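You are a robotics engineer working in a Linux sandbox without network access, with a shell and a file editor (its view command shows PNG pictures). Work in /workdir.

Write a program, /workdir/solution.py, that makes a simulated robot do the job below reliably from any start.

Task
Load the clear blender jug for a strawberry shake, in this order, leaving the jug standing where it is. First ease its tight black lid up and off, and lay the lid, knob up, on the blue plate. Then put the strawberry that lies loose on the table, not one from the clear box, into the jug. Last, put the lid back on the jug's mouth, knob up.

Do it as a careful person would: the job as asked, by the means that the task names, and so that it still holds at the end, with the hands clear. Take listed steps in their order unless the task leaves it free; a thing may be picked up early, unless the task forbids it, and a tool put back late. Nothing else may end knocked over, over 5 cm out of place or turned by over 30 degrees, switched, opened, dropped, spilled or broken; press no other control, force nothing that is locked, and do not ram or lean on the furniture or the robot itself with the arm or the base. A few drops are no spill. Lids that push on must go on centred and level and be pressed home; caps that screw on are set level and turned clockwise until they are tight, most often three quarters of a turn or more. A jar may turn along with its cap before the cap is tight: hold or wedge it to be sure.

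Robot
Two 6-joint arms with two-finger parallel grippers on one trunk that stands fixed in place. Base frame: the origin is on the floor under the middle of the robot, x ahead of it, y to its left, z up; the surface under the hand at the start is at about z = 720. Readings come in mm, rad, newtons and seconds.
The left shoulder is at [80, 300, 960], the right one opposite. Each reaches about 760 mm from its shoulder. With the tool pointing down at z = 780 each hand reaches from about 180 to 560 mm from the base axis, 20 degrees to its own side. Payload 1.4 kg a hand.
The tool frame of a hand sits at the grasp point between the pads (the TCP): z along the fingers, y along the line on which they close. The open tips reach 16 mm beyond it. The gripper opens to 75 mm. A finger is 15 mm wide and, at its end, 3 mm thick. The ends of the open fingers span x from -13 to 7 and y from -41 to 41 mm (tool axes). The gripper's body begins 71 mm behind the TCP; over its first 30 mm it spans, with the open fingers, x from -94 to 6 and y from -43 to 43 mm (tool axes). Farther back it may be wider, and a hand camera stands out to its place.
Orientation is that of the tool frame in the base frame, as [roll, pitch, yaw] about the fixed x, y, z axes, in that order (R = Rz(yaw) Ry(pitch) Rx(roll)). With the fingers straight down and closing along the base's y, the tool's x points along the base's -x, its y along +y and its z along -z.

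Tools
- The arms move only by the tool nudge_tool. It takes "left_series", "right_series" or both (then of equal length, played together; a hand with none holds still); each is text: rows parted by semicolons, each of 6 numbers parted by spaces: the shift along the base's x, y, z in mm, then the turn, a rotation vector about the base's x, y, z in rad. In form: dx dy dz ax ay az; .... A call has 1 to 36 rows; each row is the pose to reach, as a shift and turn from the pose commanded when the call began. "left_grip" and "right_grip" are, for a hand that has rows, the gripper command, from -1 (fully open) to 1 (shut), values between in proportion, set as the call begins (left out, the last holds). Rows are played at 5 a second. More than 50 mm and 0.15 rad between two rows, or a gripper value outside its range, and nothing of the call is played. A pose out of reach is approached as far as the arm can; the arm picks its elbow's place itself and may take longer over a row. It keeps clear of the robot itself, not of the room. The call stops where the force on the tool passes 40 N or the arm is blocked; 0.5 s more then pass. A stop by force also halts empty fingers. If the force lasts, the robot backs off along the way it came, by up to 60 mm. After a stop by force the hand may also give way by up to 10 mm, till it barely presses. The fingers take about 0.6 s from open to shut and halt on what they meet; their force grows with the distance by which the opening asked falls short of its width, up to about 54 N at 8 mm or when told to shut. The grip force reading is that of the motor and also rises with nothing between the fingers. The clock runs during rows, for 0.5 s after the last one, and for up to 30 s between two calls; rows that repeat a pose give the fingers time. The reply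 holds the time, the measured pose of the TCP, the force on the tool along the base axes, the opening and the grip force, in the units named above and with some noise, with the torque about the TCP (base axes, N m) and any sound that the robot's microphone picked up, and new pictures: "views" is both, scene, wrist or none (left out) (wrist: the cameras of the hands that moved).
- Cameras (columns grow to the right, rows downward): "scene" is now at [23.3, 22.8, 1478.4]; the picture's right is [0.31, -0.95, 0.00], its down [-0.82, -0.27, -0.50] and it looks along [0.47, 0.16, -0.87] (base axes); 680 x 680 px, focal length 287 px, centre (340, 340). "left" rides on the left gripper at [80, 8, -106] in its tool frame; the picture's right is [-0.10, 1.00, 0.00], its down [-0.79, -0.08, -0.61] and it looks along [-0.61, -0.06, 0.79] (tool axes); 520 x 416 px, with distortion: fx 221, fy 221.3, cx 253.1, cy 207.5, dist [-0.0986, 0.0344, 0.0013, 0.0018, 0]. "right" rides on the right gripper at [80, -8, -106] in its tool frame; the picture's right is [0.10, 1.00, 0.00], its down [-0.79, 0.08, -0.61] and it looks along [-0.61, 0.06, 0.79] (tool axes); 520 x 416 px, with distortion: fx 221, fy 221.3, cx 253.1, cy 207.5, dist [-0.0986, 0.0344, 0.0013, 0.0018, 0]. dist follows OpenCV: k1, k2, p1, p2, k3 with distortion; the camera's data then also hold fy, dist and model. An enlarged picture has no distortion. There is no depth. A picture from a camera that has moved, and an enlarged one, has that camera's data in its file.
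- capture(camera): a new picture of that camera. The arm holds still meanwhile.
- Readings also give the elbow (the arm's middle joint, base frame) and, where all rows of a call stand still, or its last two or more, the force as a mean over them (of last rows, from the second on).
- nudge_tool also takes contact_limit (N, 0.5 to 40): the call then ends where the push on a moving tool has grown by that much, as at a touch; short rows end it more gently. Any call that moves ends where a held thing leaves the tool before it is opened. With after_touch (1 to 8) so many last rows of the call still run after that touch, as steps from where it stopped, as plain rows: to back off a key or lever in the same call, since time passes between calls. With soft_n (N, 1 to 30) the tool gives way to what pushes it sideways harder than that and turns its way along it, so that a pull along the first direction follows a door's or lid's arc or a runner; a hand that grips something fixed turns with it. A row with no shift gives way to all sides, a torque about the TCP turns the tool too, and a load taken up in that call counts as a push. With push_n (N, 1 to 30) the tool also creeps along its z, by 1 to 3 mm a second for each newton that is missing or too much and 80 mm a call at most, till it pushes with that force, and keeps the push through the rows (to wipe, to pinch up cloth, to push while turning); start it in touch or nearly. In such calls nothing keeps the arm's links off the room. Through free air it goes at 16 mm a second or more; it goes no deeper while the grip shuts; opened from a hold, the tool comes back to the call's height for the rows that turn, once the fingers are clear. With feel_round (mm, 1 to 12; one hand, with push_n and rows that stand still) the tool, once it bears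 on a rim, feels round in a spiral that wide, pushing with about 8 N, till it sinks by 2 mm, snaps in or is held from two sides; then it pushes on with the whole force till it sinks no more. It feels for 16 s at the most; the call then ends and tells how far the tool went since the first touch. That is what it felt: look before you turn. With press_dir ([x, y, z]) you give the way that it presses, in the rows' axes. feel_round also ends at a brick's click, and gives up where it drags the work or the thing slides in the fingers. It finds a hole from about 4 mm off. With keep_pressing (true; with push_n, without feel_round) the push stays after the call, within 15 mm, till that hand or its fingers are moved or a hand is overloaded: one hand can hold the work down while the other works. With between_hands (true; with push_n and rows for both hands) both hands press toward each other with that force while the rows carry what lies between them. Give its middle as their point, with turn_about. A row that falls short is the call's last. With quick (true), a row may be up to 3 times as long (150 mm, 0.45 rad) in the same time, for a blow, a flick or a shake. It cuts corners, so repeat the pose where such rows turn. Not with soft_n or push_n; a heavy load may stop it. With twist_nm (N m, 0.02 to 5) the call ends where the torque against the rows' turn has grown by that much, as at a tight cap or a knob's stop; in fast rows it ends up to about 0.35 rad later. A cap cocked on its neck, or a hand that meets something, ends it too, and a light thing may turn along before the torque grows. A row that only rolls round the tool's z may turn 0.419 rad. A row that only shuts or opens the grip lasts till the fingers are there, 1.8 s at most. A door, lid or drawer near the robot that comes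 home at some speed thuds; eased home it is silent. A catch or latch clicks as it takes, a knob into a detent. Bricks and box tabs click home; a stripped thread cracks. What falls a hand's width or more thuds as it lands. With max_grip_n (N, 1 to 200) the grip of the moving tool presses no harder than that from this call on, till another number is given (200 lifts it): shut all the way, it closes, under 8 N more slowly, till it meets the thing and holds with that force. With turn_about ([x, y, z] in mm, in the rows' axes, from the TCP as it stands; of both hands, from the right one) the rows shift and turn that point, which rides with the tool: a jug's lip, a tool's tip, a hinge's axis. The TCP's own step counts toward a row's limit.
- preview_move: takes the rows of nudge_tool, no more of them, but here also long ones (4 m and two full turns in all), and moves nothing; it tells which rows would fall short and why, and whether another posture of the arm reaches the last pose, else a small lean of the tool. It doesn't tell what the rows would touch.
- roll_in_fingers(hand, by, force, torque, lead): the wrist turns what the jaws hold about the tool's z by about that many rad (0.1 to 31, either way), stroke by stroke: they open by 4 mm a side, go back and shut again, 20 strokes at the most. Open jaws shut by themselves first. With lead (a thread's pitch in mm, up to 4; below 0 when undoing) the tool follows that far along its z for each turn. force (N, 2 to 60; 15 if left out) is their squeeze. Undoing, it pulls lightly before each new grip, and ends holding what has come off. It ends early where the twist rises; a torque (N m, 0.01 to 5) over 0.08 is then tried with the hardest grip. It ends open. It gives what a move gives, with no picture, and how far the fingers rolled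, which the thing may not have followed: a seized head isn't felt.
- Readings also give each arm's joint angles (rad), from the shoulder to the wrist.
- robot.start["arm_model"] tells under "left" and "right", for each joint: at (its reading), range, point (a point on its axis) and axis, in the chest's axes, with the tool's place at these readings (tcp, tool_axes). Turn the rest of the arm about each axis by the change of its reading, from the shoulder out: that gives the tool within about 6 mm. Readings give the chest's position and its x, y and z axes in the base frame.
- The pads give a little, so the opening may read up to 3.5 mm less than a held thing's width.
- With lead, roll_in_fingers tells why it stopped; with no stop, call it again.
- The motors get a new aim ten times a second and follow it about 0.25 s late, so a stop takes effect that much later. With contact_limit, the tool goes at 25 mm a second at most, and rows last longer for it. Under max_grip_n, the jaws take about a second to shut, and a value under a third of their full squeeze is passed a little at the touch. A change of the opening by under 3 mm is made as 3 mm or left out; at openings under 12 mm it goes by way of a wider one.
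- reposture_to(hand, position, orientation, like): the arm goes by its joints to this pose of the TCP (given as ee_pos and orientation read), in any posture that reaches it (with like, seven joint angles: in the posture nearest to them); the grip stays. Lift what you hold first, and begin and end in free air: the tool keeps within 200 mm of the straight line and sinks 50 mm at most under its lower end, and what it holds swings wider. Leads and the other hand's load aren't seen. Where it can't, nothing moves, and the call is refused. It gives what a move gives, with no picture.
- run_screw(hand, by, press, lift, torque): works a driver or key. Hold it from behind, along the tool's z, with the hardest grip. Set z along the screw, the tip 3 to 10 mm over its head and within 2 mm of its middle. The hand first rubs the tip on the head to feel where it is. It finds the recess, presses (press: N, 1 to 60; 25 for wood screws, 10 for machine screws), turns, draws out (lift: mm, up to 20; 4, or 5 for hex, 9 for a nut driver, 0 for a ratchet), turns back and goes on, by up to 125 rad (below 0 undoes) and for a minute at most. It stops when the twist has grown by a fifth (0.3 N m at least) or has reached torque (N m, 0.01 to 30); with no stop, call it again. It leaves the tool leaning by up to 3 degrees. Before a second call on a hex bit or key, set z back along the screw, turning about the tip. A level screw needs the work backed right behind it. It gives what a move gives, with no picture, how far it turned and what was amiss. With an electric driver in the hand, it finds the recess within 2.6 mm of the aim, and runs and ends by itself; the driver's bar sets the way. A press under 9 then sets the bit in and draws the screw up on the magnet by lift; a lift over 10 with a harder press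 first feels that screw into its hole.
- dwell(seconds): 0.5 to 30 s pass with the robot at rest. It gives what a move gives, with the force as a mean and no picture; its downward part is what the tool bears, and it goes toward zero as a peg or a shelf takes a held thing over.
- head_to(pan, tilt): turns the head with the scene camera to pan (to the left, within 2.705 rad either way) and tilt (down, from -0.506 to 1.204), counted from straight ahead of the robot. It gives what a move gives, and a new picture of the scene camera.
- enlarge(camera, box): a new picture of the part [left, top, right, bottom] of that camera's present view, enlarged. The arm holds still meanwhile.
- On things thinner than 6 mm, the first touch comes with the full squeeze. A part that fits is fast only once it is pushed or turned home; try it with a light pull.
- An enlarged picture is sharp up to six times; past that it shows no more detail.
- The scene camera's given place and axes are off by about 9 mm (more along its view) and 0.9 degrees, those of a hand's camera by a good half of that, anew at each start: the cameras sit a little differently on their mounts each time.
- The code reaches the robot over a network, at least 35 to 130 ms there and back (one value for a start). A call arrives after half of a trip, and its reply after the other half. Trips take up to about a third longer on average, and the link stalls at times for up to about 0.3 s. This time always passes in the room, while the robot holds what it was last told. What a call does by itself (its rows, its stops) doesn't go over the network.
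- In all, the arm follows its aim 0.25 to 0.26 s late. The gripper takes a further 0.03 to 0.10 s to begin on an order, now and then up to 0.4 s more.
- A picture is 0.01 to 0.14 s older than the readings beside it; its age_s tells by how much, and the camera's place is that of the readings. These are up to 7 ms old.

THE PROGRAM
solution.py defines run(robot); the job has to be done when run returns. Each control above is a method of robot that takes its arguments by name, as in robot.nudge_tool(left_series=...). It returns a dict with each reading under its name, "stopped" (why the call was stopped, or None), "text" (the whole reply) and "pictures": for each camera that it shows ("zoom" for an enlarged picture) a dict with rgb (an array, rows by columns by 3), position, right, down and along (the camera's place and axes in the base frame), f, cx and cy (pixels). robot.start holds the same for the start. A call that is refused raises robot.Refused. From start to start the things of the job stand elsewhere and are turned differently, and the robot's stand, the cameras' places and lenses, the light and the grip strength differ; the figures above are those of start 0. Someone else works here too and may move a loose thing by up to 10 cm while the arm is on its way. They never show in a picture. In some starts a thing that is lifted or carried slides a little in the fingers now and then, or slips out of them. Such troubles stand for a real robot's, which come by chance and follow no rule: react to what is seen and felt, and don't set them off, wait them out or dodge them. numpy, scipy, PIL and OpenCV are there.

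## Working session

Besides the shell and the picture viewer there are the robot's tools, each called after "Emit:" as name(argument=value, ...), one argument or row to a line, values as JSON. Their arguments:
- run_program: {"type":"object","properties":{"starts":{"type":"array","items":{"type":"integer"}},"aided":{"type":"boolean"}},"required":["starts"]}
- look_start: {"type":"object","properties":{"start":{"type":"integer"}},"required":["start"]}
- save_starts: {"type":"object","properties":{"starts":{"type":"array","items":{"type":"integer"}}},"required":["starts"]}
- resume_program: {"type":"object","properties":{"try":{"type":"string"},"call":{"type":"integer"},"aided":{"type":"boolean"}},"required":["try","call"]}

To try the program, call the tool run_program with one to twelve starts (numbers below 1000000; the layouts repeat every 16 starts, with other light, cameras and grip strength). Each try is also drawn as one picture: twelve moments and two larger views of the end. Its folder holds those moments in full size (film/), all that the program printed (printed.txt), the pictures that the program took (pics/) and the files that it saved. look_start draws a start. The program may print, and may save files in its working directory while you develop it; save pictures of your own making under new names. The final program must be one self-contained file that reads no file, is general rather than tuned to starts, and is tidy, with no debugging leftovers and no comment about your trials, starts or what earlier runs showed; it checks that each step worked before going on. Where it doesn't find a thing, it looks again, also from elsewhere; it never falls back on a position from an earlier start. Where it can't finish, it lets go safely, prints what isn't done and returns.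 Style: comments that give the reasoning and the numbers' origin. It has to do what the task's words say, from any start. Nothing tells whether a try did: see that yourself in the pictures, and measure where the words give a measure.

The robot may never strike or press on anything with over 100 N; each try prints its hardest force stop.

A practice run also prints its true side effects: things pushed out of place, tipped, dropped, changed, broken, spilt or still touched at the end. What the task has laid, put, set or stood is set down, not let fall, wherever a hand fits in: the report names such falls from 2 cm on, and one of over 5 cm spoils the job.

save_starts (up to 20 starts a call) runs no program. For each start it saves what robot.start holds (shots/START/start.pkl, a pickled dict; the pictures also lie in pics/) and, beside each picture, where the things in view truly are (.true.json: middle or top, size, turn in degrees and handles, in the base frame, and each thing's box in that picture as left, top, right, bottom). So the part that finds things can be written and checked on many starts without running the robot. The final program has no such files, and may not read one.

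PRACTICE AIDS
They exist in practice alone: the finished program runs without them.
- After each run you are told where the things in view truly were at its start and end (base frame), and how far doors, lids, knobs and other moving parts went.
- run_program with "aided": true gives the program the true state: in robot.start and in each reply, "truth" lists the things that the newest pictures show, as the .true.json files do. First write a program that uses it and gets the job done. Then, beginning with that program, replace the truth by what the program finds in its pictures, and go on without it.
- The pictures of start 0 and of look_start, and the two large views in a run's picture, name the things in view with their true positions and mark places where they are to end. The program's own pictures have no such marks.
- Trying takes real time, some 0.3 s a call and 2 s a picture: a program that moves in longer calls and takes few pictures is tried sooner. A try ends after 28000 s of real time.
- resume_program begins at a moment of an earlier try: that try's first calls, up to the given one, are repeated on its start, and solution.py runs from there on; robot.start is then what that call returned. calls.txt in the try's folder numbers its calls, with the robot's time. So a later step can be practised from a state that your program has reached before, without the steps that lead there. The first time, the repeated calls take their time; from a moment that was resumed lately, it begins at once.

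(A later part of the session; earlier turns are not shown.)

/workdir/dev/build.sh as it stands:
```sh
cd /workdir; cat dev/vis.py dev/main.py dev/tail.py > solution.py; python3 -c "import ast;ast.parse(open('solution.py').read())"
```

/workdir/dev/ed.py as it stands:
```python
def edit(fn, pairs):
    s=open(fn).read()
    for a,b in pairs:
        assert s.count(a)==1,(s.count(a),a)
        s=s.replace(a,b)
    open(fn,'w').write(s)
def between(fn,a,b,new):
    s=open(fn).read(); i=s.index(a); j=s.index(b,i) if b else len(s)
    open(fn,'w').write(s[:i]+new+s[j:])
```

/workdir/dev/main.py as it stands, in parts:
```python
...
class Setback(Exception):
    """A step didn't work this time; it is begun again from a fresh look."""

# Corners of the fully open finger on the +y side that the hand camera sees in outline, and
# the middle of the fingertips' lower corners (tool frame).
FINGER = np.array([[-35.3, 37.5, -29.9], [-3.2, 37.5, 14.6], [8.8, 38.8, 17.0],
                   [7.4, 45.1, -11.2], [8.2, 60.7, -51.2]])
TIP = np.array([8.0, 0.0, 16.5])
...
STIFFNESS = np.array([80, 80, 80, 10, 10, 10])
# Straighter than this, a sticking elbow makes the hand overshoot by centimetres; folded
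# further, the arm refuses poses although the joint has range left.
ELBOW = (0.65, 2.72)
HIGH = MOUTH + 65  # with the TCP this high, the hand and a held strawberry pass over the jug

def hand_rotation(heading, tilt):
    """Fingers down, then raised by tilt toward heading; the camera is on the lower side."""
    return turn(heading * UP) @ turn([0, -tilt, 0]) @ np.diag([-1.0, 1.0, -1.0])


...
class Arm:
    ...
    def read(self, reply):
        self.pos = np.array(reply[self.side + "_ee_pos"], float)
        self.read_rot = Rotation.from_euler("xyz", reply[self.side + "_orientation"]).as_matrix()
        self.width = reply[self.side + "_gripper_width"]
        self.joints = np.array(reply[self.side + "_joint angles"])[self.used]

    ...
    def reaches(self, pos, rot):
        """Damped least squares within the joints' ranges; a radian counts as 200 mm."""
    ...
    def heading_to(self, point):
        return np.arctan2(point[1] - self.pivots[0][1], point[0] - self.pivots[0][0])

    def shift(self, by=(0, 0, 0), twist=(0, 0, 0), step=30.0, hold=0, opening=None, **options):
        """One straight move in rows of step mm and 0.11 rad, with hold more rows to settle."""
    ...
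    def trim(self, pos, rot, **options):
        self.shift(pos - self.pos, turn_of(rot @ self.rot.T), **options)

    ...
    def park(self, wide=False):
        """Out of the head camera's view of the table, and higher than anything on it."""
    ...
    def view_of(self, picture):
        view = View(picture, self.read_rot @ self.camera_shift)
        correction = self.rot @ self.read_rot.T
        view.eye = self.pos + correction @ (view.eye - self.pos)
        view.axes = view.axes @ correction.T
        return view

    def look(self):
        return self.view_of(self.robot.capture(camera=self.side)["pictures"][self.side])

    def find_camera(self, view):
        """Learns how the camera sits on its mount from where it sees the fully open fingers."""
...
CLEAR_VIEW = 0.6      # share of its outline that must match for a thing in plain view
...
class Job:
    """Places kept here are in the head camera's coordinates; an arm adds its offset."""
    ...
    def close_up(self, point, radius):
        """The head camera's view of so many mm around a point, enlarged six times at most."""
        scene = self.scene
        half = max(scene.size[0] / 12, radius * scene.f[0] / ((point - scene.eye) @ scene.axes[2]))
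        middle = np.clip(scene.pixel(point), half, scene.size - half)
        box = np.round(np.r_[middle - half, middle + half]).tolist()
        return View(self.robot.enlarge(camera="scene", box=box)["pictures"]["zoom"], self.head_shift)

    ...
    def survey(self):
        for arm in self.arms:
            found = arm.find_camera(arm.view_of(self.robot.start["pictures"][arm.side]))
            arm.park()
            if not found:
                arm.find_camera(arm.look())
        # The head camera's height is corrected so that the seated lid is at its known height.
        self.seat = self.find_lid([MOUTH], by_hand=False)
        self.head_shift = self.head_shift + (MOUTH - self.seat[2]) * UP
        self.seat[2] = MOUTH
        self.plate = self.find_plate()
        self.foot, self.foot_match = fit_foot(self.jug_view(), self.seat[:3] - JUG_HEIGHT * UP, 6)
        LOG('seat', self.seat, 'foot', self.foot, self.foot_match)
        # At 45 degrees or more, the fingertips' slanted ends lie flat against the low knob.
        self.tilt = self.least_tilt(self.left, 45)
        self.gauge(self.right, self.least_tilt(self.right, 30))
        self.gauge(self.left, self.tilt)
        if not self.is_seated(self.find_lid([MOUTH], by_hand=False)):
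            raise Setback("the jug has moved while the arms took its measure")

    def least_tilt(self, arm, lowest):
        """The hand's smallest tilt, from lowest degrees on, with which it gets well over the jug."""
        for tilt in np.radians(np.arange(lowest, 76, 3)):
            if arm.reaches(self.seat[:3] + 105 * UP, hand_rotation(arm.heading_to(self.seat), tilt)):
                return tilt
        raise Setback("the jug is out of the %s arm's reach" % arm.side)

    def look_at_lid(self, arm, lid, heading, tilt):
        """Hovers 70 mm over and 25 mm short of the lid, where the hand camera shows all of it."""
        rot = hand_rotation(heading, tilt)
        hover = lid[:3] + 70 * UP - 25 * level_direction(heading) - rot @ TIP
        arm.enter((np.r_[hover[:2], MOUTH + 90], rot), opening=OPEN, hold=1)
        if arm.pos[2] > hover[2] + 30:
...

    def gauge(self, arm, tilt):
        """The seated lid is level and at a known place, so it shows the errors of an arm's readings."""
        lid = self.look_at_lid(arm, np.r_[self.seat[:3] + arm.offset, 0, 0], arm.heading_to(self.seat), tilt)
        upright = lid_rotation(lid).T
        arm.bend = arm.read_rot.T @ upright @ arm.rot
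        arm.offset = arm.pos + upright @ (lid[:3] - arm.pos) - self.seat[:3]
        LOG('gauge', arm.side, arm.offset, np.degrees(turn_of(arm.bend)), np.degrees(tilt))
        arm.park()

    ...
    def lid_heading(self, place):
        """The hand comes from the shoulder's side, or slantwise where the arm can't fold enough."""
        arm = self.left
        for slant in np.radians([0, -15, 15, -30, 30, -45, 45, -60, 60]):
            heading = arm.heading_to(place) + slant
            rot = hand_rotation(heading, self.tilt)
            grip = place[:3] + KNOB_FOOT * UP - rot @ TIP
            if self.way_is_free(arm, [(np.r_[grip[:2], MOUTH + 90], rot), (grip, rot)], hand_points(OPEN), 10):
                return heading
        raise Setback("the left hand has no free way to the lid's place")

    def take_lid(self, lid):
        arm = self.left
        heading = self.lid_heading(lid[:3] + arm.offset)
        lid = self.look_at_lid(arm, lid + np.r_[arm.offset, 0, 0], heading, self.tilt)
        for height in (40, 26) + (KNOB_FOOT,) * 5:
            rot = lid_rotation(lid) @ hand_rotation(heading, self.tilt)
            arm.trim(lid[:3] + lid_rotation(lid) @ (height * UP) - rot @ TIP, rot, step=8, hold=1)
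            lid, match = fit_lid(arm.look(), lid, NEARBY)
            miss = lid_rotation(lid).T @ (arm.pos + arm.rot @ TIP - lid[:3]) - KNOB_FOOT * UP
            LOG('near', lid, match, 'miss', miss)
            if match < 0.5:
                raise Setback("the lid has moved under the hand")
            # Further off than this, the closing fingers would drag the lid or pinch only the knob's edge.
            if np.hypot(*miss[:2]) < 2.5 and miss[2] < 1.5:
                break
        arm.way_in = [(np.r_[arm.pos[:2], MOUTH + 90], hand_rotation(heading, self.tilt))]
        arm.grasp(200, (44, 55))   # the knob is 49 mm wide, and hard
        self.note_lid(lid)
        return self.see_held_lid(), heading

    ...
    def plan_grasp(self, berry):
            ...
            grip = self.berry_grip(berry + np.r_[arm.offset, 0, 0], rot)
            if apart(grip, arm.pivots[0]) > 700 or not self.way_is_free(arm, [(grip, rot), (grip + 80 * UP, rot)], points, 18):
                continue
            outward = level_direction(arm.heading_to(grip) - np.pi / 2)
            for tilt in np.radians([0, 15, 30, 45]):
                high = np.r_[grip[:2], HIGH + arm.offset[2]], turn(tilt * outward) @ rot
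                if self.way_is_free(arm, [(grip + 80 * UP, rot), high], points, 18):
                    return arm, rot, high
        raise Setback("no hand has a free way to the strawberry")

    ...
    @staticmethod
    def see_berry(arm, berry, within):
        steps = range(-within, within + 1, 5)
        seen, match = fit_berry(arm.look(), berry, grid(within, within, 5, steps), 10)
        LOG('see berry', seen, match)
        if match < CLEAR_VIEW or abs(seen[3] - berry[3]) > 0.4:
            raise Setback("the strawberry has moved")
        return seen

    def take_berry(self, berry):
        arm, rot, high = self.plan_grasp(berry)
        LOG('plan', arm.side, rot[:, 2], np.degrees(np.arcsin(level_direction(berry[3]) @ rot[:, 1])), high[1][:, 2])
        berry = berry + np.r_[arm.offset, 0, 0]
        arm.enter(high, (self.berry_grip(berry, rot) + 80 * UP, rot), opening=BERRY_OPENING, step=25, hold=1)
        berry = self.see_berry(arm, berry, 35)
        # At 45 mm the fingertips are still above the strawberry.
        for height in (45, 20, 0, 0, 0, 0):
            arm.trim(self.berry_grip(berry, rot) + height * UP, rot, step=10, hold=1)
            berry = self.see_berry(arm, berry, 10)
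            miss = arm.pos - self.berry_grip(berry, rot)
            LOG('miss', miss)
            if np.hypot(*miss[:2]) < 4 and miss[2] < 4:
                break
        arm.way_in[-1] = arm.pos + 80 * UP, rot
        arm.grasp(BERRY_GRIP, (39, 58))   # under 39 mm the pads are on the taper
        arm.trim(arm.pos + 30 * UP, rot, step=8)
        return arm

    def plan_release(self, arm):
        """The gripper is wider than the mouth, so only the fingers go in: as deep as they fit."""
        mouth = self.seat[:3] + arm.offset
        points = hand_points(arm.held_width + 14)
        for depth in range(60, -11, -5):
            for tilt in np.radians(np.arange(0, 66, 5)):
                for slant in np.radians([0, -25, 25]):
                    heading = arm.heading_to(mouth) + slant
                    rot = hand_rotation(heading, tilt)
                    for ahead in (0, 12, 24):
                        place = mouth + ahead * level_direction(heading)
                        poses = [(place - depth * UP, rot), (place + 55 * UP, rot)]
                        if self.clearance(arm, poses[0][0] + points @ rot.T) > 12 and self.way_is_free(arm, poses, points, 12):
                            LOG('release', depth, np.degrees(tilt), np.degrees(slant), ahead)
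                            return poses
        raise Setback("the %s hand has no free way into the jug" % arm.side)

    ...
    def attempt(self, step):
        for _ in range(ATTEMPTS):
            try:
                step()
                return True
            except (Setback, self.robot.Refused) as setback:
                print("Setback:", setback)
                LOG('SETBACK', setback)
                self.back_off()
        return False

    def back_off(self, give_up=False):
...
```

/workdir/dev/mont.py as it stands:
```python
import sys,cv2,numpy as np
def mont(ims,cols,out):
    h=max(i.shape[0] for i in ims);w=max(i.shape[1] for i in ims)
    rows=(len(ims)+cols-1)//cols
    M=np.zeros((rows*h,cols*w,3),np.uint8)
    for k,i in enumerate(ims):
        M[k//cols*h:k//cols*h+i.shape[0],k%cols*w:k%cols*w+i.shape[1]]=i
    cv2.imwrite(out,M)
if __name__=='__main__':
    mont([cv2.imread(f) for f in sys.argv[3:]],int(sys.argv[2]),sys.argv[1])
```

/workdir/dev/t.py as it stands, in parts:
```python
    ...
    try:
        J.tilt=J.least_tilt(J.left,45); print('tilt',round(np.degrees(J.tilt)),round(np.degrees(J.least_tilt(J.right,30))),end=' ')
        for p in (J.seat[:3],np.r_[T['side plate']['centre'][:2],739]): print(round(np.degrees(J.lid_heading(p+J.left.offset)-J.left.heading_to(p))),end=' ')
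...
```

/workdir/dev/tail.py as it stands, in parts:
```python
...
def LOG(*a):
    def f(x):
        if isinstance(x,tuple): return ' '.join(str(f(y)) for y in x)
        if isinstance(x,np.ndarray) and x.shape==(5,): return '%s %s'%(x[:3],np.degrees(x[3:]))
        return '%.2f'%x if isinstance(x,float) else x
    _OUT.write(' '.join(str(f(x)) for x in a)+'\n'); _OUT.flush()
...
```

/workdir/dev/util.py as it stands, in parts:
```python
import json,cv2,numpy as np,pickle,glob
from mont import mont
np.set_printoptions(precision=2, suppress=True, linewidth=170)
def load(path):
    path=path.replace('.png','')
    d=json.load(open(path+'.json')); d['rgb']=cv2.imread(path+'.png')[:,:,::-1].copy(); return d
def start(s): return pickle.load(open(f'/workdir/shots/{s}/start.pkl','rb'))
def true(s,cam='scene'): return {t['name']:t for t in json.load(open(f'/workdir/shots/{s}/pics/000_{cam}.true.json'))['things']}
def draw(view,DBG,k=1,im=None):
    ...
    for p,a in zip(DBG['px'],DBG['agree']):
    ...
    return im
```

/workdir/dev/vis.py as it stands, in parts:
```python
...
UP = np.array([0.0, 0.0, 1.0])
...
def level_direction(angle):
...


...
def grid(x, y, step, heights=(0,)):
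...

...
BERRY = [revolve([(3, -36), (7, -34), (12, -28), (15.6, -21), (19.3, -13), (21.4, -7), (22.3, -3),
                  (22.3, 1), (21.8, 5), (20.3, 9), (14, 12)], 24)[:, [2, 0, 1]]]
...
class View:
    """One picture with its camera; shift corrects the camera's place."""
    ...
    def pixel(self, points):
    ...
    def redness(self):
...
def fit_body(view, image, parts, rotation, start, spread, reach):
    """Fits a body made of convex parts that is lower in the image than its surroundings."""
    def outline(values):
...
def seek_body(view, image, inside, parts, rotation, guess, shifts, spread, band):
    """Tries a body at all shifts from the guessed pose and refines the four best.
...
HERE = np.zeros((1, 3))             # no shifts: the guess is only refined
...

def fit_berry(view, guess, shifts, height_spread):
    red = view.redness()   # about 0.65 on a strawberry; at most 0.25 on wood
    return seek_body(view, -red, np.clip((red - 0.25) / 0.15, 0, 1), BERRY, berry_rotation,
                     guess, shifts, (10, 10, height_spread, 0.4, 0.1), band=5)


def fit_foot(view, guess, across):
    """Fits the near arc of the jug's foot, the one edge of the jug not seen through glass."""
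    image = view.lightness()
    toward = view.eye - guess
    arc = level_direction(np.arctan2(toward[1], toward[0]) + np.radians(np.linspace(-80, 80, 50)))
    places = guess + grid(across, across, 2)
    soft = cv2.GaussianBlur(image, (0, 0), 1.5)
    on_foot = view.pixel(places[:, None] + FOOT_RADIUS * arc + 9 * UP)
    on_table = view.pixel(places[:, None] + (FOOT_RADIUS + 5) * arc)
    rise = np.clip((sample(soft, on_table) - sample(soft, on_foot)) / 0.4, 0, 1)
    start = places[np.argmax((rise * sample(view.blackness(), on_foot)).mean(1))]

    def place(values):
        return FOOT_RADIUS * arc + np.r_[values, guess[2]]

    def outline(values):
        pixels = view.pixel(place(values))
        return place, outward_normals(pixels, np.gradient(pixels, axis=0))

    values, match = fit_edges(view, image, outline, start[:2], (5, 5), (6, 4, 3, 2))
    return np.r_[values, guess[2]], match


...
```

```bash
cd /workdir && grep -h EXP runs/013_start1/log.txt runs/013_start5/log.txt | sed 's/EXP //; s/  */ /g'
```

```text
right 25 60 q [ 65 34 164 13 157 1] err [ 1. -8.1 -21.7] pitch 4.8 roll 1.6 0.72 [-0.3 0.6 -0.4]
right 25 52 q [ 65 44 142 36 157 0] err [ 0.3 -10.1 -19.3] pitch 4.8 roll 1.3 0.76 [ 0.2 -0.3 -0.5]
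right 25 45 q [ 65 54 119 62 157 0] err [ -0.2 -12. -17.1] pitch 4.8 roll 1.0 0.91 [ 0.2 -1.1 0.2]
right 25 40 q [ 65 64 99 81 157 -1] err [ -0.3 -13.2 -15.3] pitch 4.9 roll 0.8 0.89 [ 0.2 -0.3 0.2]
right 25 36 q [ 65 75 76 100 157 0] err [ -0.1 -14.4 -13.8] pitch 4.7 roll 0.7 0.91 [ 0. -0.5 0.5]
right 25 33 q [ 65 85 57 115 157 0] err [ 0.5 -14.2 -12.6] pitch 4.8 roll 0.6 0.91 [-0.9 0.3 0.3]
right 25 36 q [ 65 77 78 99 157 0] err [ 1.4 -14.2 -12.8] pitch 4.8 roll 0.7 0.92 [ 0. -0.2 -0.2]
right 25 45 q [ 65 55 118 63 156 1] err [ 0.8 -13.2 -16.6] pitch 4.7 roll 1.1 0.92 [0.4 0.3 0.2]
right 25 60 q [ 65 35 162 11 157 0] err [ 1.5 -9.1 -21.3] pitch 4.8 roll 1.5 0.62 [0.2 0.5 0.1]
right 90 45 q [ 65 26 159 49 157 -1] err [ 0.9 -13.1 -23.1] pitch 4.8 roll 1.1 0.84 [ 0. -0.7 -0.1]
right 90 35 q [ 65 41 128 83 157 0] err [ -0.7 -14.7 -20.6] pitch 4.9 roll 0.7 0.98 [ 0. -0.4 0.7]
right 90 25 q [ 65 65 87 119 157 0] err [ 0. -16.9 -16.6] pitch 4.9 roll 0.2 0.93 [-0.8 0. 0.4]
right 90 35 q [ 65 45 127 83 156 1] err [ 0.8 -15.6 -19.4] pitch 4.8 roll 0.6 0.92 [-0.1 0.7 -0.2]
right 150 35 q [ 64 18 159 75 157 0] err [ 1.5 -16.4 -26.2] pitch 4.9 roll 0.5 0.88 [-0.2 0.4 -0.1]
right 150 20 q [ 65 42 121 116 157 0] err [ 1.2 -19.5 -21.2] pitch 5.2 roll 0.1 0.83 [0.2 0.1 0.3]
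right 150 20 q [ 65 44 117 117 157 0] err [ 1.4 -19.5 -20.5] pitch 5.3 roll 0.1 0.86 [-0.1 -0.3 0. ]
left 25 60 q [ 51 15 189 6 157 0] err [ 3.3 1.1 -4.6] pitch 1.1 roll 0.4 0.83 [0.1 0.5 0.6]
left 25 52 q [ 51 25 168 29 157 0] err [ 2.4 2. -4.1] pitch 1.3 roll -0.1 0.82 [-0.5 -0.7 0.1]
left 25 45 q [ 51 33 150 52 157 0] err [ 1.7 2.3 -4. ] pitch 1.4 roll -0.4 0.99 [-0.1 -0.6 0.5]
left 25 40 q [ 51 41 134 69 157 0] err [ 1.4 2.2 -3.8] pitch 1.3 roll -0.6 1.00 [-0.1 -0.2 0. ]
left 25 36 q [ 51 48 120 84 157 0] err [ 1. 2.4 -4. ] pitch 1.3 roll -0.8 0.99 [-0.3 -0.5 0. ]
left 25 33 q [ 51 53 110 93 157 0] err [ 0.3 1.8 -3.9] pitch 1.3 roll -0.8 1.00 [-0.4 -0.7 -0.2]
left 25 30 q [ 51 60 98 104 157 0] err [ 0.3 1.9 -4. ] pitch 1.2 roll -0.9 1.00 [ 0. -0.5 -0.3]
left 25 36 q [ 51 50 120 84 157 0] err [ 0.9 2. -3.2] pitch 1.2 roll -0.9 1.00 [-0.4 0.4 -0.1]
left 25 45 q [ 51 32 149 53 157 0] err [ 1.9 2.1 -3.6] pitch 1.2 roll -0.4 1.00 [ 0.2 0.6 -0.1]
left 25 60 q [ 51 18 186 6 157 0] err [ 3.7 2.1 -4.1] pitch 1.0 roll 0.4 0.70 [0. 0.8 0.1]
left 90 45 q [ 51 8 182 46 157 0] err [ 0.8 -1.3 -5.2] pitch 1.4 roll -0.4 0.88 [-0.2 -0.4 0.1]
left 90 35 q [ 51 21 155 76 157 0] err [-0.6 -1.4 -5.4] pitch 1.7 roll -0.8 1.00 [ 0. -0.3 -0.2]
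left 90 25 q [ 51 38 128 103 157 0] err [-0.8 -1.1 -5.1] pitch 1.6 roll -1.3 0.86 [ 0.3 -0.4 -0.3]
left 90 15 q [ 51 61 90 137 157 0] err [-1.5 -0.4 -4.8] pitch 1.4 roll -1.5 0.79 [ 0. -0.5 0. ]
left 90 15 q [ 51 61 90 137 157 0] err [-1.2 -0.2 -4.9] pitch 1.4 roll -1.5 0.79 [-0.2 -0.1 -0.1]
left 90 35 q [ 51 24 155 76 157 0] err [ 0.1 -0.7 -4.6] pitch 1.6 roll -1.0 0.90 [ 0.1 0.4 -0.5]
left 150 35 q [ 51 -1 180 73 157 0] err [-0.7 -3.5 -6.6] pitch 1.5 roll -0.9 0.86 [0.2 0. 0.3]
left 150 20 q [ 51 21 149 108 157 0] err [-2.2 -3.3 -6. ] pitch 2.1 roll -1.5 0.85 [-0.2 -0.8 -0.4]
left 150 20 q [ 51 23 146 110 157 0] err [-2.6 -3.9 -5.7] pitch 2.2 roll -1.6 0.85 [-0.1 -0.4 -0.3]
right 25 60 q [ 53 41 154 13 157 1] err [ 7. 6.2 12.3] pitch -2.8 roll -0.8 0.82 [ 0.1 0.5 -0.6]
right 25 52 q [ 53 54 128 41 157 0] err [ 7.2 6.1 11. ] pitch -2.7 roll -1.0 0.87 [ 0.5 -0.1 0.5]
right 25 45 q [ 53 67 98 71 157 0] err [ 8.2 6.5 10.3] pitch -2.8 roll -1.0 0.99 [ 0.3 -0.4 -0.2]
right 25 40 q [ 53 78 76 90 157 0] err [8.5 6.8 9.9] pitch -2.8 roll -1.0 0.98 [ 0.2 -0.7 0.2]
right 25 45 q [ 53 70 97 72 157 0] err [ 7.9 6.5 11.5] pitch -3.0 roll -1.0 0.90 [-0.4 0.4 -0.2]
right 25 60 q [ 53 44 150 14 157 0] err [ 7.9 4.1 12.8] pitch -2.9 roll -0.8 0.87 [-0.1 0.1 0. ]
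right 90 45 q [ 53 36 148 52 157 0] err [10.3 3.8 13.3] pitch -2.8 roll -1.1 0.88 [ 0.2 -0.3 -0.4]
right 90 35 q [ 53 51 111 88 157 0] err [10.7 5.8 11.1] pitch -2.6 roll -1.1 0.97 [ 0.6 -0.6 0.3]
right 90 25 q [ 53 81 60 130 157 0] err [10.3 7.1 9.4] pitch -2.7 roll -1.2 0.73 [ 0.4 -0.7 0.1]
right 90 35 q [ 53 56 110 90 158 0] err [ 9.3 6.3 11.8] pitch -2.7 roll -1.0 0.83 [-0.3 0.4 0.1]
right 150 35 q [ 53 28 148 77 158 0] err [11.8 7.9 13. ] pitch -3.2 roll -1.1 0.81 [-0.2 0.3 -0.3]
right 150 20 q [ 53 53 102 122 157 0] err [10.8 7.3 11. ] pitch -2.4 roll -1.0 0.82 [ 0.1 -0.1 -0.3]
right 150 20 q [ 53 56 100 123 157 0] err [ 9.9 8. 10.5] pitch -2.6 roll -1.0 0.82 [ 0.2 -0.2 0.3]
left 25 60 q [ 52 43 153 13 158 1] err [ 9.5 -5.1 1.3] pitch -0.0 roll 0.6 0.97 [-0.1 0.3 0.7]
left 25 52 q [ 53 54 127 42 157 0] err [ 9.1 -5. 1.1] pitch 0.2 roll 0.6 0.92 [-0.4 -0.3 -0.1]
left 25 45 q [ 53 65 101 69 156 0] err [ 9.2 -3.8 0.5] pitch 0.2 roll 0.6 1.00 [-0.4 -0.7 -0.1]
left 25 40 q [ 52 79 74 92 157 0] err [ 9.2 -3.4 0. ] pitch 0.2 roll 0.7 0.97 [-0.3 -0.3 -0.8]
left 25 36 q [ 53 99 32 120 157 0] err [ 8.2 -3.8 -0. ] pitch 0.2 roll 0.7 0.95 [-0.5 -0.5 -0.4]
left 25 36 q [ 53 99 34 120 157 0] err [ 8.6 -3.9 0. ] pitch 0.1 roll 0.6 0.92 [-0.2 0. 0. ]
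left 25 45 q [ 53 67 101 69 158 0] err [ 9. -4.2 1.3] pitch 0.2 roll 0.7 0.98 [-0.1 0.7 0. ]
left 25 60 q [ 53 44 151 15 158 0] err [ 9.9 -4.3 2.1] pitch -0.0 roll 0.6 0.97 [0.4 0.1 0.2]
left 90 45 q [ 53 35 147 54 157 0] err [ 9.9 -5.1 0.1] pitch 0.3 roll 0.9 0.88 [-0.2 -0.2 -0.1]
left 90 35 q [ 53 51 112 88 157 0] err [10. -4.7 -1.4] pitch 0.4 roll 0.7 0.91 [-0.1 -0.3 0.1]
left 90 25 q [ 53 78 65 128 157 0] err [ 6.7 -3.9 -0.6] pitch 0.8 roll 1.2 0.69 [ 0.1 -0.3 -0.2]
left 90 35 q [ 53 56 111 89 157 0] err [ 9.4 -4.9 -0.2] pitch 0.1 roll 0.7 0.82 [-0.2 0.6 0.3]
left 150 35 q [ 53 26 149 78 158 0] err [ 9.8 -5. -1. ] pitch 0.6 roll 0.7 0.81 [-0.1 0.5 0. ]
left 150 20 q [ 53 52 104 121 157 0] err [ 9.5 -6.9 -3.4] pitch 0.5 roll 0.8 0.73 [-0.2 -0.5 -0.1]
left 150 20 q [ 53 55 102 122 157 0] err [10.7 -5.3 -3.2] pitch 0.4 roll 0.7 0.74 [-0.1 -0.6 0.4]
```

```bash
cd /workdir/dev && cat > exp1.py <<'EOF'

ELBOW=(0.15,2.72)
def run(robot):
    J=Job(robot); arm=J.right
    arm.find_camera(arm.view_of(robot.start["pictures"][arm.side])); arm.park()
    b=np.array([620,-140,726,.1,.14])
    def obs(tag,dw=0.5):
        if dw: r=robot.dwell(seconds=dw); arm.read(r)
        s,m=fit_berry(arm.look(),b,grid(50,50,5,range(-50,51,5)),10)
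        LOG('EXP',tag,'q',(arm.joints*100).round().astype(int),'pos',arm.pos,'berry',s[:3],m,np.array(r[arm.side+'_wrist_force']) if dw else '')
    for t in (36,25):
        arm.trim(np.array([620,-141,985.]),hand_rotation(0.2,np.radians(42)))
        rot=hand_rotation(0.14,np.radians(t))
        arm.trim(np.array([622,-141,806.]),rot,step=20,hold=1)
        obs('t%d now'%t,0); obs('later'); obs('later',2)
        J.close_up(np.array([600,-140,850.]),200)
        for i in range(4):
            arm.shift((-3,0,-10),step=10,hold=1); obs('down now',0); obs('later')
        J.close_up(np.array([600,-140,850.]),200)
        for i in range(3):
            arm.shift((3,0,15),step=10,hold=1); obs('up')
EOF
cd /workdir; cat dev/vis.py dev/main.py dev/exp1.py dev/tail.py > solution.py
```

```text
(no output)
```

Emit:
run_program(
  starts=[1],
  aided=true,
)

```text
start 1: the program ran to its end; ended at 57 s after 70 calls; force stops 0; side effects: none; picture: runs/014_start1/film.png
truly, at the start (base frame, mm): blender lid middle [518.0, 47.0, 932.0], turned 112.0 degrees; side plate middle [487.0, 416.0, 730.0], turned 113.0 degrees; strawberry middle [615.0, -133.0, 742.0], turned 8.0 degrees; blender jug middle [509.0, 70.0, 823.0], turned 112.0 degrees; dough ball middle [805.0, 282.0, 753.0]; pastry board middle [800.0, 280.0, 728.0], turned -88.0 degrees
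truly, at the end (base frame, mm): blender lid middle [518.0, 47.0, 932.0], turned 112.0 degrees; side plate middle [487.0, 416.0, 730.0], turned 113.0 degrees; strawberry middle [615.0, -133.0, 742.0], turned 8.0 degrees; blender jug middle [509.0, 70.0, 823.0], turned 112.0 degrees; cooling rack middle [870.0, -110.0, 729.0], turned 0.0 degrees; dough ball middle [805.0, 282.0, 753.0]; pastry board middle [800.0, 280.0, 728.0], turned -88.0 degrees
```

```bash
cd /workdir && grep -h "EXP\|reach" runs/014_start1/log.txt | sed 's/EXP //; s/  */ /g'
```

```text
t36 now q [ 29 100 111 42 165 11] pos [ 623.1 -140.3 805. ] berry [ 629.7 -134.9 725.6] 0.80 
later q [ 29 100 111 42 165 11] pos [ 623. -140.3 804.9] berry [ 634.3 -134.7 722.3] 0.78 [-0.2 -0.3 0.1]
later q [ 29 100 111 42 165 11] pos [ 622.9 -140.3 804.7] berry [ 634.1 -134.6 722.7] 0.75 [ 0.3 -0.4 1.9]
down now q [ 29 100 114 38 165 11] pos [ 621.8 -139.5 796.5] berry [ 634.1 -134.3 723.3] 0.75 
later q [ 29 100 114 38 165 11] pos [ 621.7 -139.4 796.4] berry [ 634. -134.2 723.2] 0.75 [ 0.8 -0.8 1.2]
down now q [ 29 101 118 34 165 11] pos [ 619.6 -139.9 788.8] berry [ 628. -134.3 726.8] 0.75 
later q [ 29 101 118 34 165 11] pos [ 619.5 -139.8 788.7] berry [ 637.8 -134. 721.4] 0.68 [ 0.8 -0.4 1.7]
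down now q [ 29 101 121 30 165 11] pos [ 616.3 -140.5 778. ] berry [ 643.8 -133.9 719.8] 0.57 
later q [ 29 101 121 30 165 11] pos [ 616.2 -140.5 777.8] berry [ 643.2 -133.7 720. ] 0.62 [ 0.9 -0.6 2. ]
down now q [ 30 102 123 27 165 12] pos [ 613.7 -139.8 768.2] berry [ 653.9 -124.2 715.1] 0.58 
later q [ 30 102 123 27 165 12] pos [ 613.6 -139.8 768. ] berry [ 641. -134.2 722.1] 0.57 [ 1.2 -0.8 1.9]
up q [ 30 102 123 30 165 12] pos [ 609.5 -140.9 767. ] berry [ 638. -134.2 723.8] 0.50 [-2. -1.1 -1.1]
up q [ 30 102 119 34 165 12] pos [ 610.7 -140.7 774.9] berry [ 629.4 -134.9 727.6] 0.61 [ 0.3 -0.7 -2.6]
up q [ 30 101 114 40 165 12] pos [ 615.2 -139.8 791.5] berry [ 634. -135.6 724.4] 0.71 [ 1.1 -0.4 -2.6]
t25 now q [ 28 117 64 86 163 11] pos [ 624.3 -141.1 831.1] berry [ 624.4 -137.9 733. ] 0.95 
later q [ 28 117 64 86 163 11] pos [ 623.9 -141.2 830.6] berry [ 623.4 -138. 734.1] 0.97 [4.2 1. 2.7]
later q [ 28 117 64 86 163 11] pos [ 623.9 -141.5 830.3] berry [ 624.3 -137.8 733.3] 0.97 [3.9 0.3 2.3]
down now q [ 28 115 72 80 163 11] pos [ 621. -141.7 819.6] berry [ 624.3 -137.4 732.3] 0.97 
later q [ 28 115 72 80 163 11] pos [ 620.9 -141.7 819.5] berry [ 625. -137.3 731.6] 0.95 [-1.5 -0.9 1.5]
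down now q [ 28 114 78 75 163 11] pos [ 617.9 -142.2 808.9] berry [ 624.8 -137.1 731.4] 0.95 
later q [ 28 114 78 75 163 11] pos [ 617.9 -142.3 808.7] berry [ 624.8 -137. 731. ] 0.93 [-0.7 -0.1 2. ]
down now q [ 28 113 84 71 163 12] pos [ 614.8 -142.7 797.8] berry [ 625.3 -136.5 731.3] 0.87 
later q [ 28 113 84 71 163 12] pos [ 614.8 -142.7 797.7] berry [ 625.3 -136.4 731.1] 0.84 [-2.2 -0.8 1.2]
down now q [ 29 112 89 66 163 12] pos [ 611.4 -142.4 788.2] berry [ 637.3 -135.2 723.1] 0.75 
later q [ 29 112 89 66 163 12] pos [ 611.5 -142.5 788.1] berry [ 627. -135.8 730.5] 0.78 [1.2 0.2 2.1]
up q [ 28 113 85 71 163 12] pos [ 612.4 -143.1 794.9] berry [ 625.8 -136.7 731.4] 0.95 [-3.7 -0.8 0.5]
up q [ 28 115 77 78 163 12] pos [ 614.9 -142.7 807.1] berry [ 626.2 -136.6 731.2] 0.95 [-1.6 -1.1 -0.8]
up q [ 28 117 67 86 163 12] pos [ 618.6 -142.4 821.1] berry [ 624.5 -137.5 734.1] 1.00 [ 3.8 -0.2 -0.7]
```

```bash
cd /workdir/dev && cat > exp1.py <<'EOF'

ELBOW=(0.1,2.72)
def run(robot):
    J=Job(robot); arm=J.right
    arm.find_camera(arm.view_of(robot.start["pictures"][arm.side])); arm.park()
    b=np.array([620,-140,726,.1,.14])
    def obs(tag,dw=0.5):
        if dw: r=robot.dwell(seconds=dw); arm.read(r)
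        s,m=fit_berry(arm.look(),b,grid(50,50,5,range(-50,51,5)),10)
        LOG('EXP',tag,'q',(arm.joints*100).round().astype(int),'pos',arm.pos,'berry',s[:3],m,np.array(r[arm.side+'_wrist_force']) if dw else '')
    for t in (23,):
        arm.trim(np.array([620,-141,975.]),hand_rotation(0.2,np.radians(39)))
        rot=hand_rotation(0.10,np.radians(t))
        arm.trim(np.array([622,-141,800.]),rot,step=20,hold=1)
        obs('t%d now'%t,0); obs('now',0); obs('now',0); obs('later'); obs('later',2)
        arm.shift((-12,1,-41),(0,-0.04,0),step=10,hold=1); obs('down now',0); obs('now',0); obs('now',0); obs('later'); obs('later',2)
EOF
cd /workdir; cat dev/vis.py dev/main.py dev/exp1.py dev/tail.py > solution.py; cd dev; cat > t3.py <<'EOF'
from util import *
exec(open('vis.py').read())
DBG={}
def LOG_OUTLINE(p,a): DBG['px']=p; DBG['agree']=a
fs=sorted(glob.glob('../runs/014_start1/pics/*_right.png'))[1:]
ims=[];ims2=[]
for f in [fs[i] for i in (1,6,10,20)]:
    v=View(load(f),(0,0,0)); 
    b,m=fit_berry(v,np.array([620,-140,726,.1,.14]),grid(50,50,5,range(-50,51,5)),10)
    fit_body(v,-v.redness(),BERRY,berry_rotation,b,(.1,.1,.1,.001,.001),1); c=(v.pixel(b[:3])*4).astype(int)
    ims.append(draw(v,DBG,4)[c[1]-170:c[1]+170,c[0]-170:c[0]+170])
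    r=cv2.resize(np.clip(v.redness()*300+60,0,255).astype(np.uint8),None,fx=4,fy=4); ims2.append(cv2.cvtColor(r,8)[c[1]-170:c[1]+170,c[0]-170:c[0]+170])
mont(ims+ims2,4,'m.png')
EOF
python3 t3.py
```

```text
(no output)
```

Emit:
run_program(
  starts=[1],
  aided=true,
)

```text
start 1: the program ran to its end; ended at 20 s after 19 calls; force stops 0; side effects: none; picture: runs/015_start1/film.png
truly, at the start (base frame, mm): blender lid middle [518.0, 47.0, 932.0], turned 112.0 degrees; side plate middle [487.0, 416.0, 730.0], turned 113.0 degrees; strawberry middle [615.0, -133.0, 742.0], turned 8.0 degrees; blender jug middle [509.0, 70.0, 823.0], turned 112.0 degrees; dough ball middle [805.0, 282.0, 753.0]; pastry board middle [800.0, 280.0, 728.0], turned -88.0 degrees
truly, at the end (base frame, mm): blender lid middle [518.0, 47.0, 932.0], turned 112.0 degrees; side plate middle [487.0, 416.0, 730.0], turned 113.0 degrees; strawberry middle [615.0, -133.0, 742.0], turned 8.0 degrees; blender jug middle [509.0, 70.0, 823.0], turned 112.0 degrees; cooling rack middle [870.0, -110.0, 729.0], turned 0.0 degrees; dough ball middle [805.0, 282.0, 753.0]; pastry board middle [800.0, 280.0, 728.0], turned -88.0 degrees
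```

```bash
cd /workdir && grep -h "EXP\|reach" runs/015_start1/log.txt | sed 's/EXP //; s/  */ /g'
```

```text
t23 now q [ 28 142 29 107 164 16] pos [ 615.5 -141.7 787.6] berry [ 582.3 -149.9 693.4] 0.93 
now q [ 28 142 29 107 164 16] pos [ 615.5 -141.7 787.6] berry [ 578.2 -150.8 688.4] 0.90 
now q [ 28 142 29 107 164 16] pos [ 615.5 -141.7 787.6] berry [ 574.6 -151.8 685.4] 0.93 
later q [ 28 142 29 106 164 16] pos [ 617.7 -141. 785.7] berry [ 595.3 -145.9 701.2] 0.95 [ 3.9 1. -2.1]
later q [ 28 142 30 105 164 16] pos [ 616.1 -141.5 783.2] berry [ 641.5 -133.9 733.7] 0.84 [ 3.7 1.6 -2.4]
down now q [ 29 118 87 63 165 16] pos [ 616.6 -137.8 769.9] berry [ 676.3 -120.2 779. ] 0.46 
now q [ 29 118 87 63 165 16] pos [ 616.6 -137.8 769.9] berry [ 679. -119.6 785. ] 0.50 
now q [ 29 118 87 63 165 16] pos [ 616.6 -137.8 769.9] berry [ 570. -190.1 676. ] 0.00 
later q [ 29 115 86 70 165 16] pos [ 607.9 -140.4 782.3] berry [ 570. -190. 676.] 0.00 [-16.7 -6.2 7.2]
later q [ 29 119 86 66 165 16] pos [ 608.6 -140. 762.8] berry [ 632.2 -134.7 729.4] 0.67 [-11.9 -4.9 1.7]
```

View /workdir/dev/m.png

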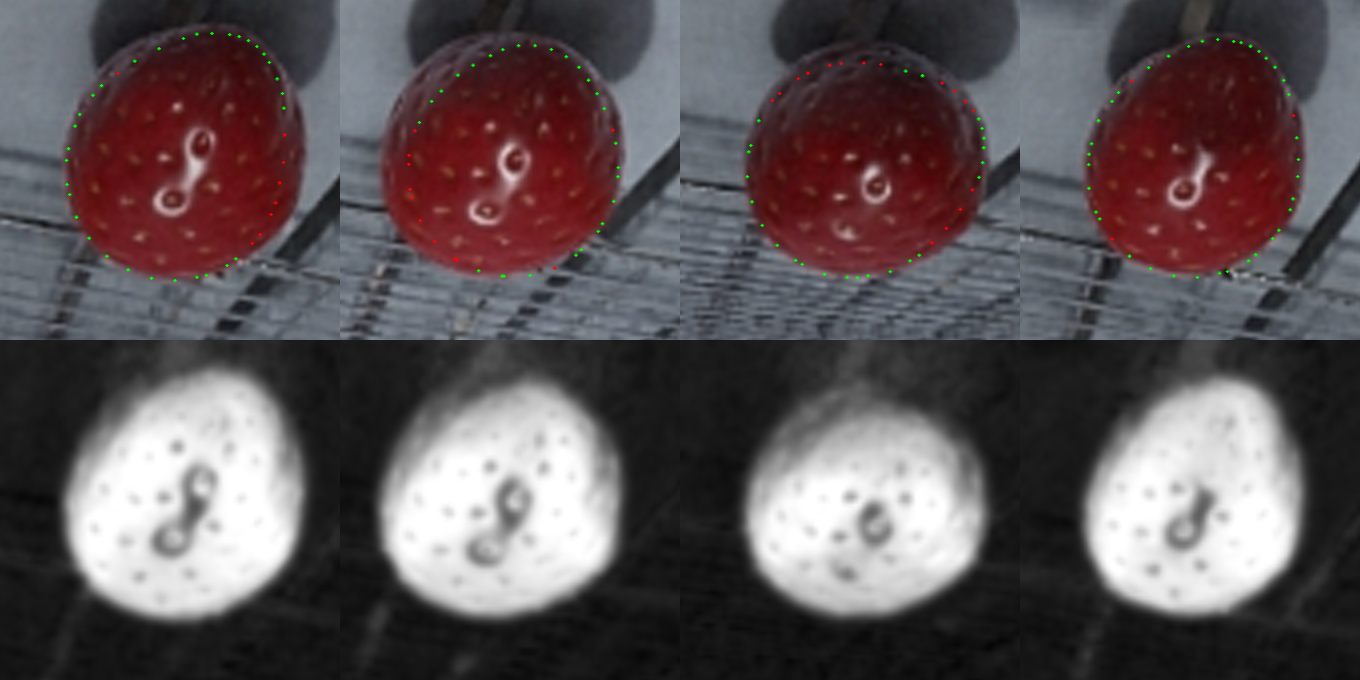

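```bash
cd /workdir/dev && cat > t3.py <<'EOF'
from util import *
import re
exec(open('vis.py').read())
def LOG_OUTLINE(p,a): pass
def fb(view,guess,shifts,cap,sp=10):
    red=view.redness()
    return seek_body(view,-np.minimum(red,cap)*0.6/min(cap,.6),np.clip((red-0.25)/0.15,0,1),BERRY,berry_rotation,guess,shifts,(sp,sp,sp,0.4,0.1),5)
caps=(1,0.45,0.35,0.25)
for run in ('011_start0','011_start2','011_start4','011_start9','012_start3','012_start5','012_start6','014_start1'):
    s=int(run.split('start')[1]); T=true(s)['strawberry']; txt=open(f'../runs/{run}/log.txt').read()
    sh=-np.array(re.search(r'camera right \[(.*?)\]',txt).group(1).split(),float)
    fs=sorted(glob.glob(f'../runs/{run}/pics/*_right.png'))[1:]
    if run[:3]=='014': fs=[fs[i] for i in (1,4,6,8,10,15,18,22)]
    for f in fs:
        pic=load(f)
        if pic['position'][2]>1000: continue
        A=Rotation.from_matrix([[0.10,1,0],[-0.79,0.08,-0.61],[-0.61,0.06,0.79]]).as_matrix()
        R=Rotation.from_matrix([pic['right'],pic['down'],pic['along']]).as_matrix().T@A
        v=View(pic,R@sh); g=np.r_[T['centre'],np.radians(T['yaw']),0.08]
        out=''
        for cap in caps:
            b,m=fb(v,g,grid(35,35,5,range(-35,36,5)),cap); b,m=fb(v,b,HERE,cap); out+=' | %s %.0f %.2f'%(np.round(b[:3]-g[:3]).astype(int),np.linalg.norm(b[:3]-v.eye),m)
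        print(run[-6:],f[-13:-10],out)
EOF
python3 t3.py
```

```text
start0 055  | [-12  -2   9] 247 0.91 | [-13  -2  12] 244 0.89 | [-15  -3  16] 239 0.93 | [-17  -4  20] 234 0.86
start0 057  | [-10  -4   1] 192 0.90 | [-10  -4   3] 190 0.88 | [-12  -4   5] 187 0.86 | [-14  -4   9] 183 0.88
start2 056  | [ 1 17  9] 242 0.88 | [ 0 16 13] 238 0.88 | [-2 15 16] 234 0.93 | [-3 15 20] 230 0.95
start2 059  | [-2 14  8] 181 0.93 | [-3 13  9] 179 0.93 | [-4 13 11] 177 0.93 | [-6 13 13] 175 0.95
start4 054  | [-13  12  21] 238 0.75 | [-14  12  23] 236 0.70 | [-15  11  26] 233 0.73 | [-17  11  29] 229 0.77
start4 056  | [-11  10   7] 188 0.95 | [-11  10   8] 187 0.84 | [-13  10  10] 185 0.84 | [-16   9  14] 179 0.80
start9 053  | [-14   0   3] 247 0.84 | [-16  -3   8] 242 0.82 | [-17  -3  11] 238 0.77 | [-19  -3  14] 235 0.80
start9 055  | [-6  0 -8] 196 0.86 | [-7  0 -7] 194 0.86 | [-12   0  -1] 187 0.81 | [-14   0   2] 183 0.79
start3 071  | [13  5  2] 193 1.00 | [12  5  3] 192 0.95 | [11  4  5] 189 0.93 | [9 3 7] 187 0.90
start3 073  | [11  3  1] 164 0.95 | [11  3  2] 163 1.00 | [9 3 3] 161 0.93 | [8 2 5] 159 0.90
start3 075  | [8 3 2] 130 0.75 | [7 3 2] 129 0.89 | [6 2 3] 128 0.92 | [6 2 4] 127 0.94
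start5 068  | [-10  14   7] 217 0.98 | [-10  15   8] 217 0.93 | [-12  15  11] 213 0.88 | [-14  16  16] 208 0.89
start5 070  | [-9 16  2] 193 0.98 | [-10  16   3] 191 0.98 | [-11  16   6] 189 0.95 | [-13  18   9] 185 0.86
start5 072  | [-14  17   2] 150 0.76 | [-14  17   2] 149 0.76 | [-14  18   3] 149 0.79 | [-15  18   5] 147 0.81
start6 067  | [6 7 3] 200 0.95 | [5 7 6] 197 0.86 | [5 6 8] 194 0.93 | [ 4  5 11] 191 0.93
start6 069  | [6 6 3] 170 0.95 | [5 6 4] 169 0.90 | [5 5 5] 167 0.88 | [4 4 8] 164 0.95
start6 071  | [6 4 1] 131 0.93 | [5 4 1] 130 0.97 | [5 4 2] 130 0.93 | [4 3 3] 128 0.93
start1 008  | [ 17  -2 -18] 194 0.78 | [ 12  -2 -14] 187 0.79 | [ 19  -2 -18] 195 0.82 | [ 13  -3 -14] 188 0.78
start1 016  | [ 16  -1 -17] 189 0.74 | [ 18  -1 -18] 191 0.78 | [ 17  -2 -17] 189 0.80 | [ 14  -2 -15] 185 0.78
start1 021  | [ 27   6 -25] 200 0.71 | [ 18  -2 -18] 188 0.70 | [ 19  -2 -18] 188 0.70 | [  7  -2 -12] 175 0.72
start1 025  | [ 31   0 -23] 198 0.65 | [ 20  -2 -18] 186 0.74 | [ 13  -2 -14] 179 0.67 | [ 15  -2 -16] 181 0.67
start1 030  | [  7  -3 -13] 170 0.53 | [ 18  -2 -17] 182 0.67 | [ 19  -1 -17] 183 0.69 | [ 19  -2 -17] 183 0.82
start1 047  | [ 9 -5 -9] 208 0.95 | [ 9 -5 -9] 207 0.95 | [ 9 -5 -8] 206 0.95 | [ 7 -5 -5] 203 0.93
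start1 055  | [ 10  -4 -10] 203 0.93 | [  9  -4 -10] 202 0.88 | [ 8 -4 -9] 201 0.88 | [ 6 -5 -7] 198 0.88
start1 064  | [ 14  -3 -13] 198 0.82 | [ 12  -3 -12] 196 0.82 | [ 19  -3 -16] 203 0.82 | [ 7 -4 -8] 189 0.84
```

```bash
cd /workdir/dev && python3 - <<'EOF'
from ed import *
between('vis.py','def fit_berry(','def fit_foot(','''def fit_berry(view, guess, shifts, spread):
    # Redness is 0.65 on a strawberry and at most 0.25 on wood. It is capped because it
    # fades on the glossy flanks, which would pass for the outline.
    red = np.minimum(view.redness(), 0.45)
    return seek_body(view, -red, np.clip((red - 0.25) / 0.15, 0, 1), BERRY, berry_rotation,
                     guess, shifts, (spread, spread, spread, 0.4, 0.1), band=5)


''')
edit('main.py',[
('''

# Corners of the fully open finger''','''

class OutOfReach(Setback):
    """No plan was found; the next try may stretch the arms further."""


# Corners of the fully open finger'''),
('''# Straighter than this, a sticking elbow makes the hand overshoot by centimetres; folded
# further, the arm refuses poses although the joint has range left.
ELBOW = (0.65, 2.72)
''','''# The elbow's range for planning. It is straight at 0.24 rad, and near there the soft arm
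# overshoots by centimetres and goes on swinging. Folded further than the upper end, the
# arm refuses poses although the joint has range left.
ELBOW = (0.85, 2.72)
ELBOW_AT_NEED = 0.55
'''),
('''        self.gauge(self.right, self.least_tilt(self.right, 30))
        self.gauge(self.left, self.tilt)
''','''        for arm in (self.right, self.left):
            self.gauge(arm)
'''),
('''        # At 45 degrees or more, the fingertips' slanted ends lie flat against the low knob.
        self.tilt = self.least_tilt(self.left, 45)
''','''        # From 45 degrees on, the fingertips have their whole width against the low knob.
        self.tilt = self.least_tilt(self.left, 45, 0)
'''),
('''    def least_tilt(self, arm, lowest):
        """The hand's smallest tilt, from lowest degrees on, with which it gets well over the jug."""
        for tilt in np.radians(np.arange(lowest, 76, 3)):
            if arm.reaches(self.seat[:3] + 105 * UP, hand_rotation(arm.heading_to(self.seat), tilt)):
                return tilt
        raise Setback("the jug is out of the %s arm's reach" % arm.side)

    def look_at_lid(self, arm, lid, heading, tilt):
        """Hovers 70 mm over and 25 mm short of the lid, where the hand camera shows all of it."""
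        rot = hand_rotation(heading, tilt)
        hover = lid[:3] + 70 * UP - 25 * level_direction(heading) - rot @ TIP
''','''    def least_tilt(self, arm, lowest, short):
        """The hand's smallest tilt, from lowest degrees on, with which it gets well above the
        jug and to so many mm short of its axis."""
        heading = arm.heading_to(self.seat)
        for tilt in np.radians(np.arange(lowest, 70, 3)):
            if arm.reaches(self.seat[:3] + 100 * UP - short * level_direction(heading), hand_rotation(heading, tilt)):
                return tilt
        raise OutOfReach("the jug is out of the %s arm's reach" % arm.side)

    def look_at_lid(self, arm, lid, heading, tilt, short):
        """Hovers 70 mm over the lid and a little short of it, where the hand camera shows all of it."""
        rot = hand_rotation(heading, tilt)
        hover = lid[:3] + 70 * UP - short * level_direction(heading) - rot @ TIP
'''),
('''    def gauge(self, arm, tilt):''','''    def gauge(self, arm):'''),
('''        lid = self.look_at_lid(arm, np.r_[self.seat[:3] + arm.offset, 0, 0], arm.heading_to(self.seat), tilt)
''','''        tilt = self.least_tilt(arm, 36, 60)
        lid = self.look_at_lid(arm, np.r_[self.seat[:3] + arm.offset, 0, 0], arm.heading_to(self.seat), tilt, 60)
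'''),
('np.r_[arm.offset, 0, 0], heading, self.tilt)','np.r_[arm.offset, 0, 0], heading, self.tilt, 25)'),
('raise Setback("the left hand has no free way','raise OutOfReach("the left hand has no free way'),
('raise Setback("no hand has a free way','raise OutOfReach("no hand has a free way'),
('raise Setback("the %s hand has no free way into','raise OutOfReach("the %s hand has no free way into'),
('np.radians(np.arange(0, 66, 5))','np.radians(np.arange(0, 71, 5))'),
('for ahead in (0, 12, 24):','for ahead in (0, 12, 24, -12):'),
('''    def see_berry(arm, berry, within):
        steps = range(-within, within + 1, 5)
        seen, match = fit_berry(arm.look(), berry, grid(within, within, 5, steps), 10)
        LOG('see berry', seen, match)
        if match < CLEAR_VIEW or''','''    def see_berry(arm, berry, within):
        shifts = grid(within, within, 5, range(-within, within + 1, 5))
        seen, match = fit_berry(arm.look(), berry, shifts, max(4, within / 3))
        LOG('see berry', seen, match)
        if match < 0.45 or'''),
('self.see_berry(arm, berry, 10)','self.see_berry(arm, berry, 5)'),
('''                LOG('SETBACK', setback)
''','''                LOG('SETBACK', setback)
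                for arm in self.arms if isinstance(setback, OutOfReach) else ():
                    arm.limits[2, 0] = max(arm.limits[2, 0] - 0.15, ELBOW_AT_NEED)
'''),
])
EOF
sed -i '/^for n,g in/,+2d; s/J.least_tilt(J.left,45)/J.least_tilt(J.left,45,0)/; s/J.least_tilt(J.right,30)/J.least_tilt(J.right,36,60)/' t.py; python3 t.py; sh build.sh
```

```text
0 tilt 45 36 1 0 right lean 0 skew 0 0.1s rel [20. 30.  0.  0.] 2.8s
1 tilt 45 39 1 0 right lean 35 skew 1 1.2s rel [10. 45.  0.  0.] 4.2s
2 tilt 60 57 0 0 right lean 0 skew 0 0.1s rel [-10.  65.   0. -12.] 10.8s
3 tilt 45 36 1 1 right lean 12 skew 0 0.2s rel [20. 30.  0.  0.] 2.2s
4 tilt 45 36 1 1 right lean 12 skew 0 0.1s rel [25. 30.  0. 12.] 1.6s
5 tilt 54 42 0 0 right lean 0 skew 0 0.1s rel [ 5. 55.  0. 12.] 5.6s
6 tilt 45 36 1 0 right lean 0 skew 0 0.1s rel [ 25.  15.   0. -12.] 1.3s
7 tilt 45 36 1 0 right lean 0 skew 0 0.1s rel [15. 40.  0.  0.] 3.1s
8 tilt 45 36 1 0 right lean 12 skew 0 0.1s rel [20. 30.  0.  0.] 2.2s
9 tilt 54 36 1 0 right lean 0 skew 0 0.1s rel [25. 25.  0.  0.] 1.5s
10 tilt 54 36 1 0 right lean 0 skew 0 0.1s rel [20. 35.  0. 12.] 2.2s
11 tilt 51 36 1 0 right lean 22 skew 0 0.2s rel [15. 35.  0.  0.] 3.1s
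12 tilt 45 36 1 0 right lean 0 skew 0 0.1s rel [20. 30.  0.  0.] 2.1s
13 tilt 45 45 0 0 right lean 12 skew 0 0.1s rel [ 5. 55.  0. 12.] 5.6s
14 tilt 45 36 1 0 right lean 0 skew 0 0.1s rel [20. 35.  0. 12.] 2.1s
15 tilt 45 36 1 0 right lean 12 skew 0 0.1s rel [15. 40.  0.  0.] 2.8s
```

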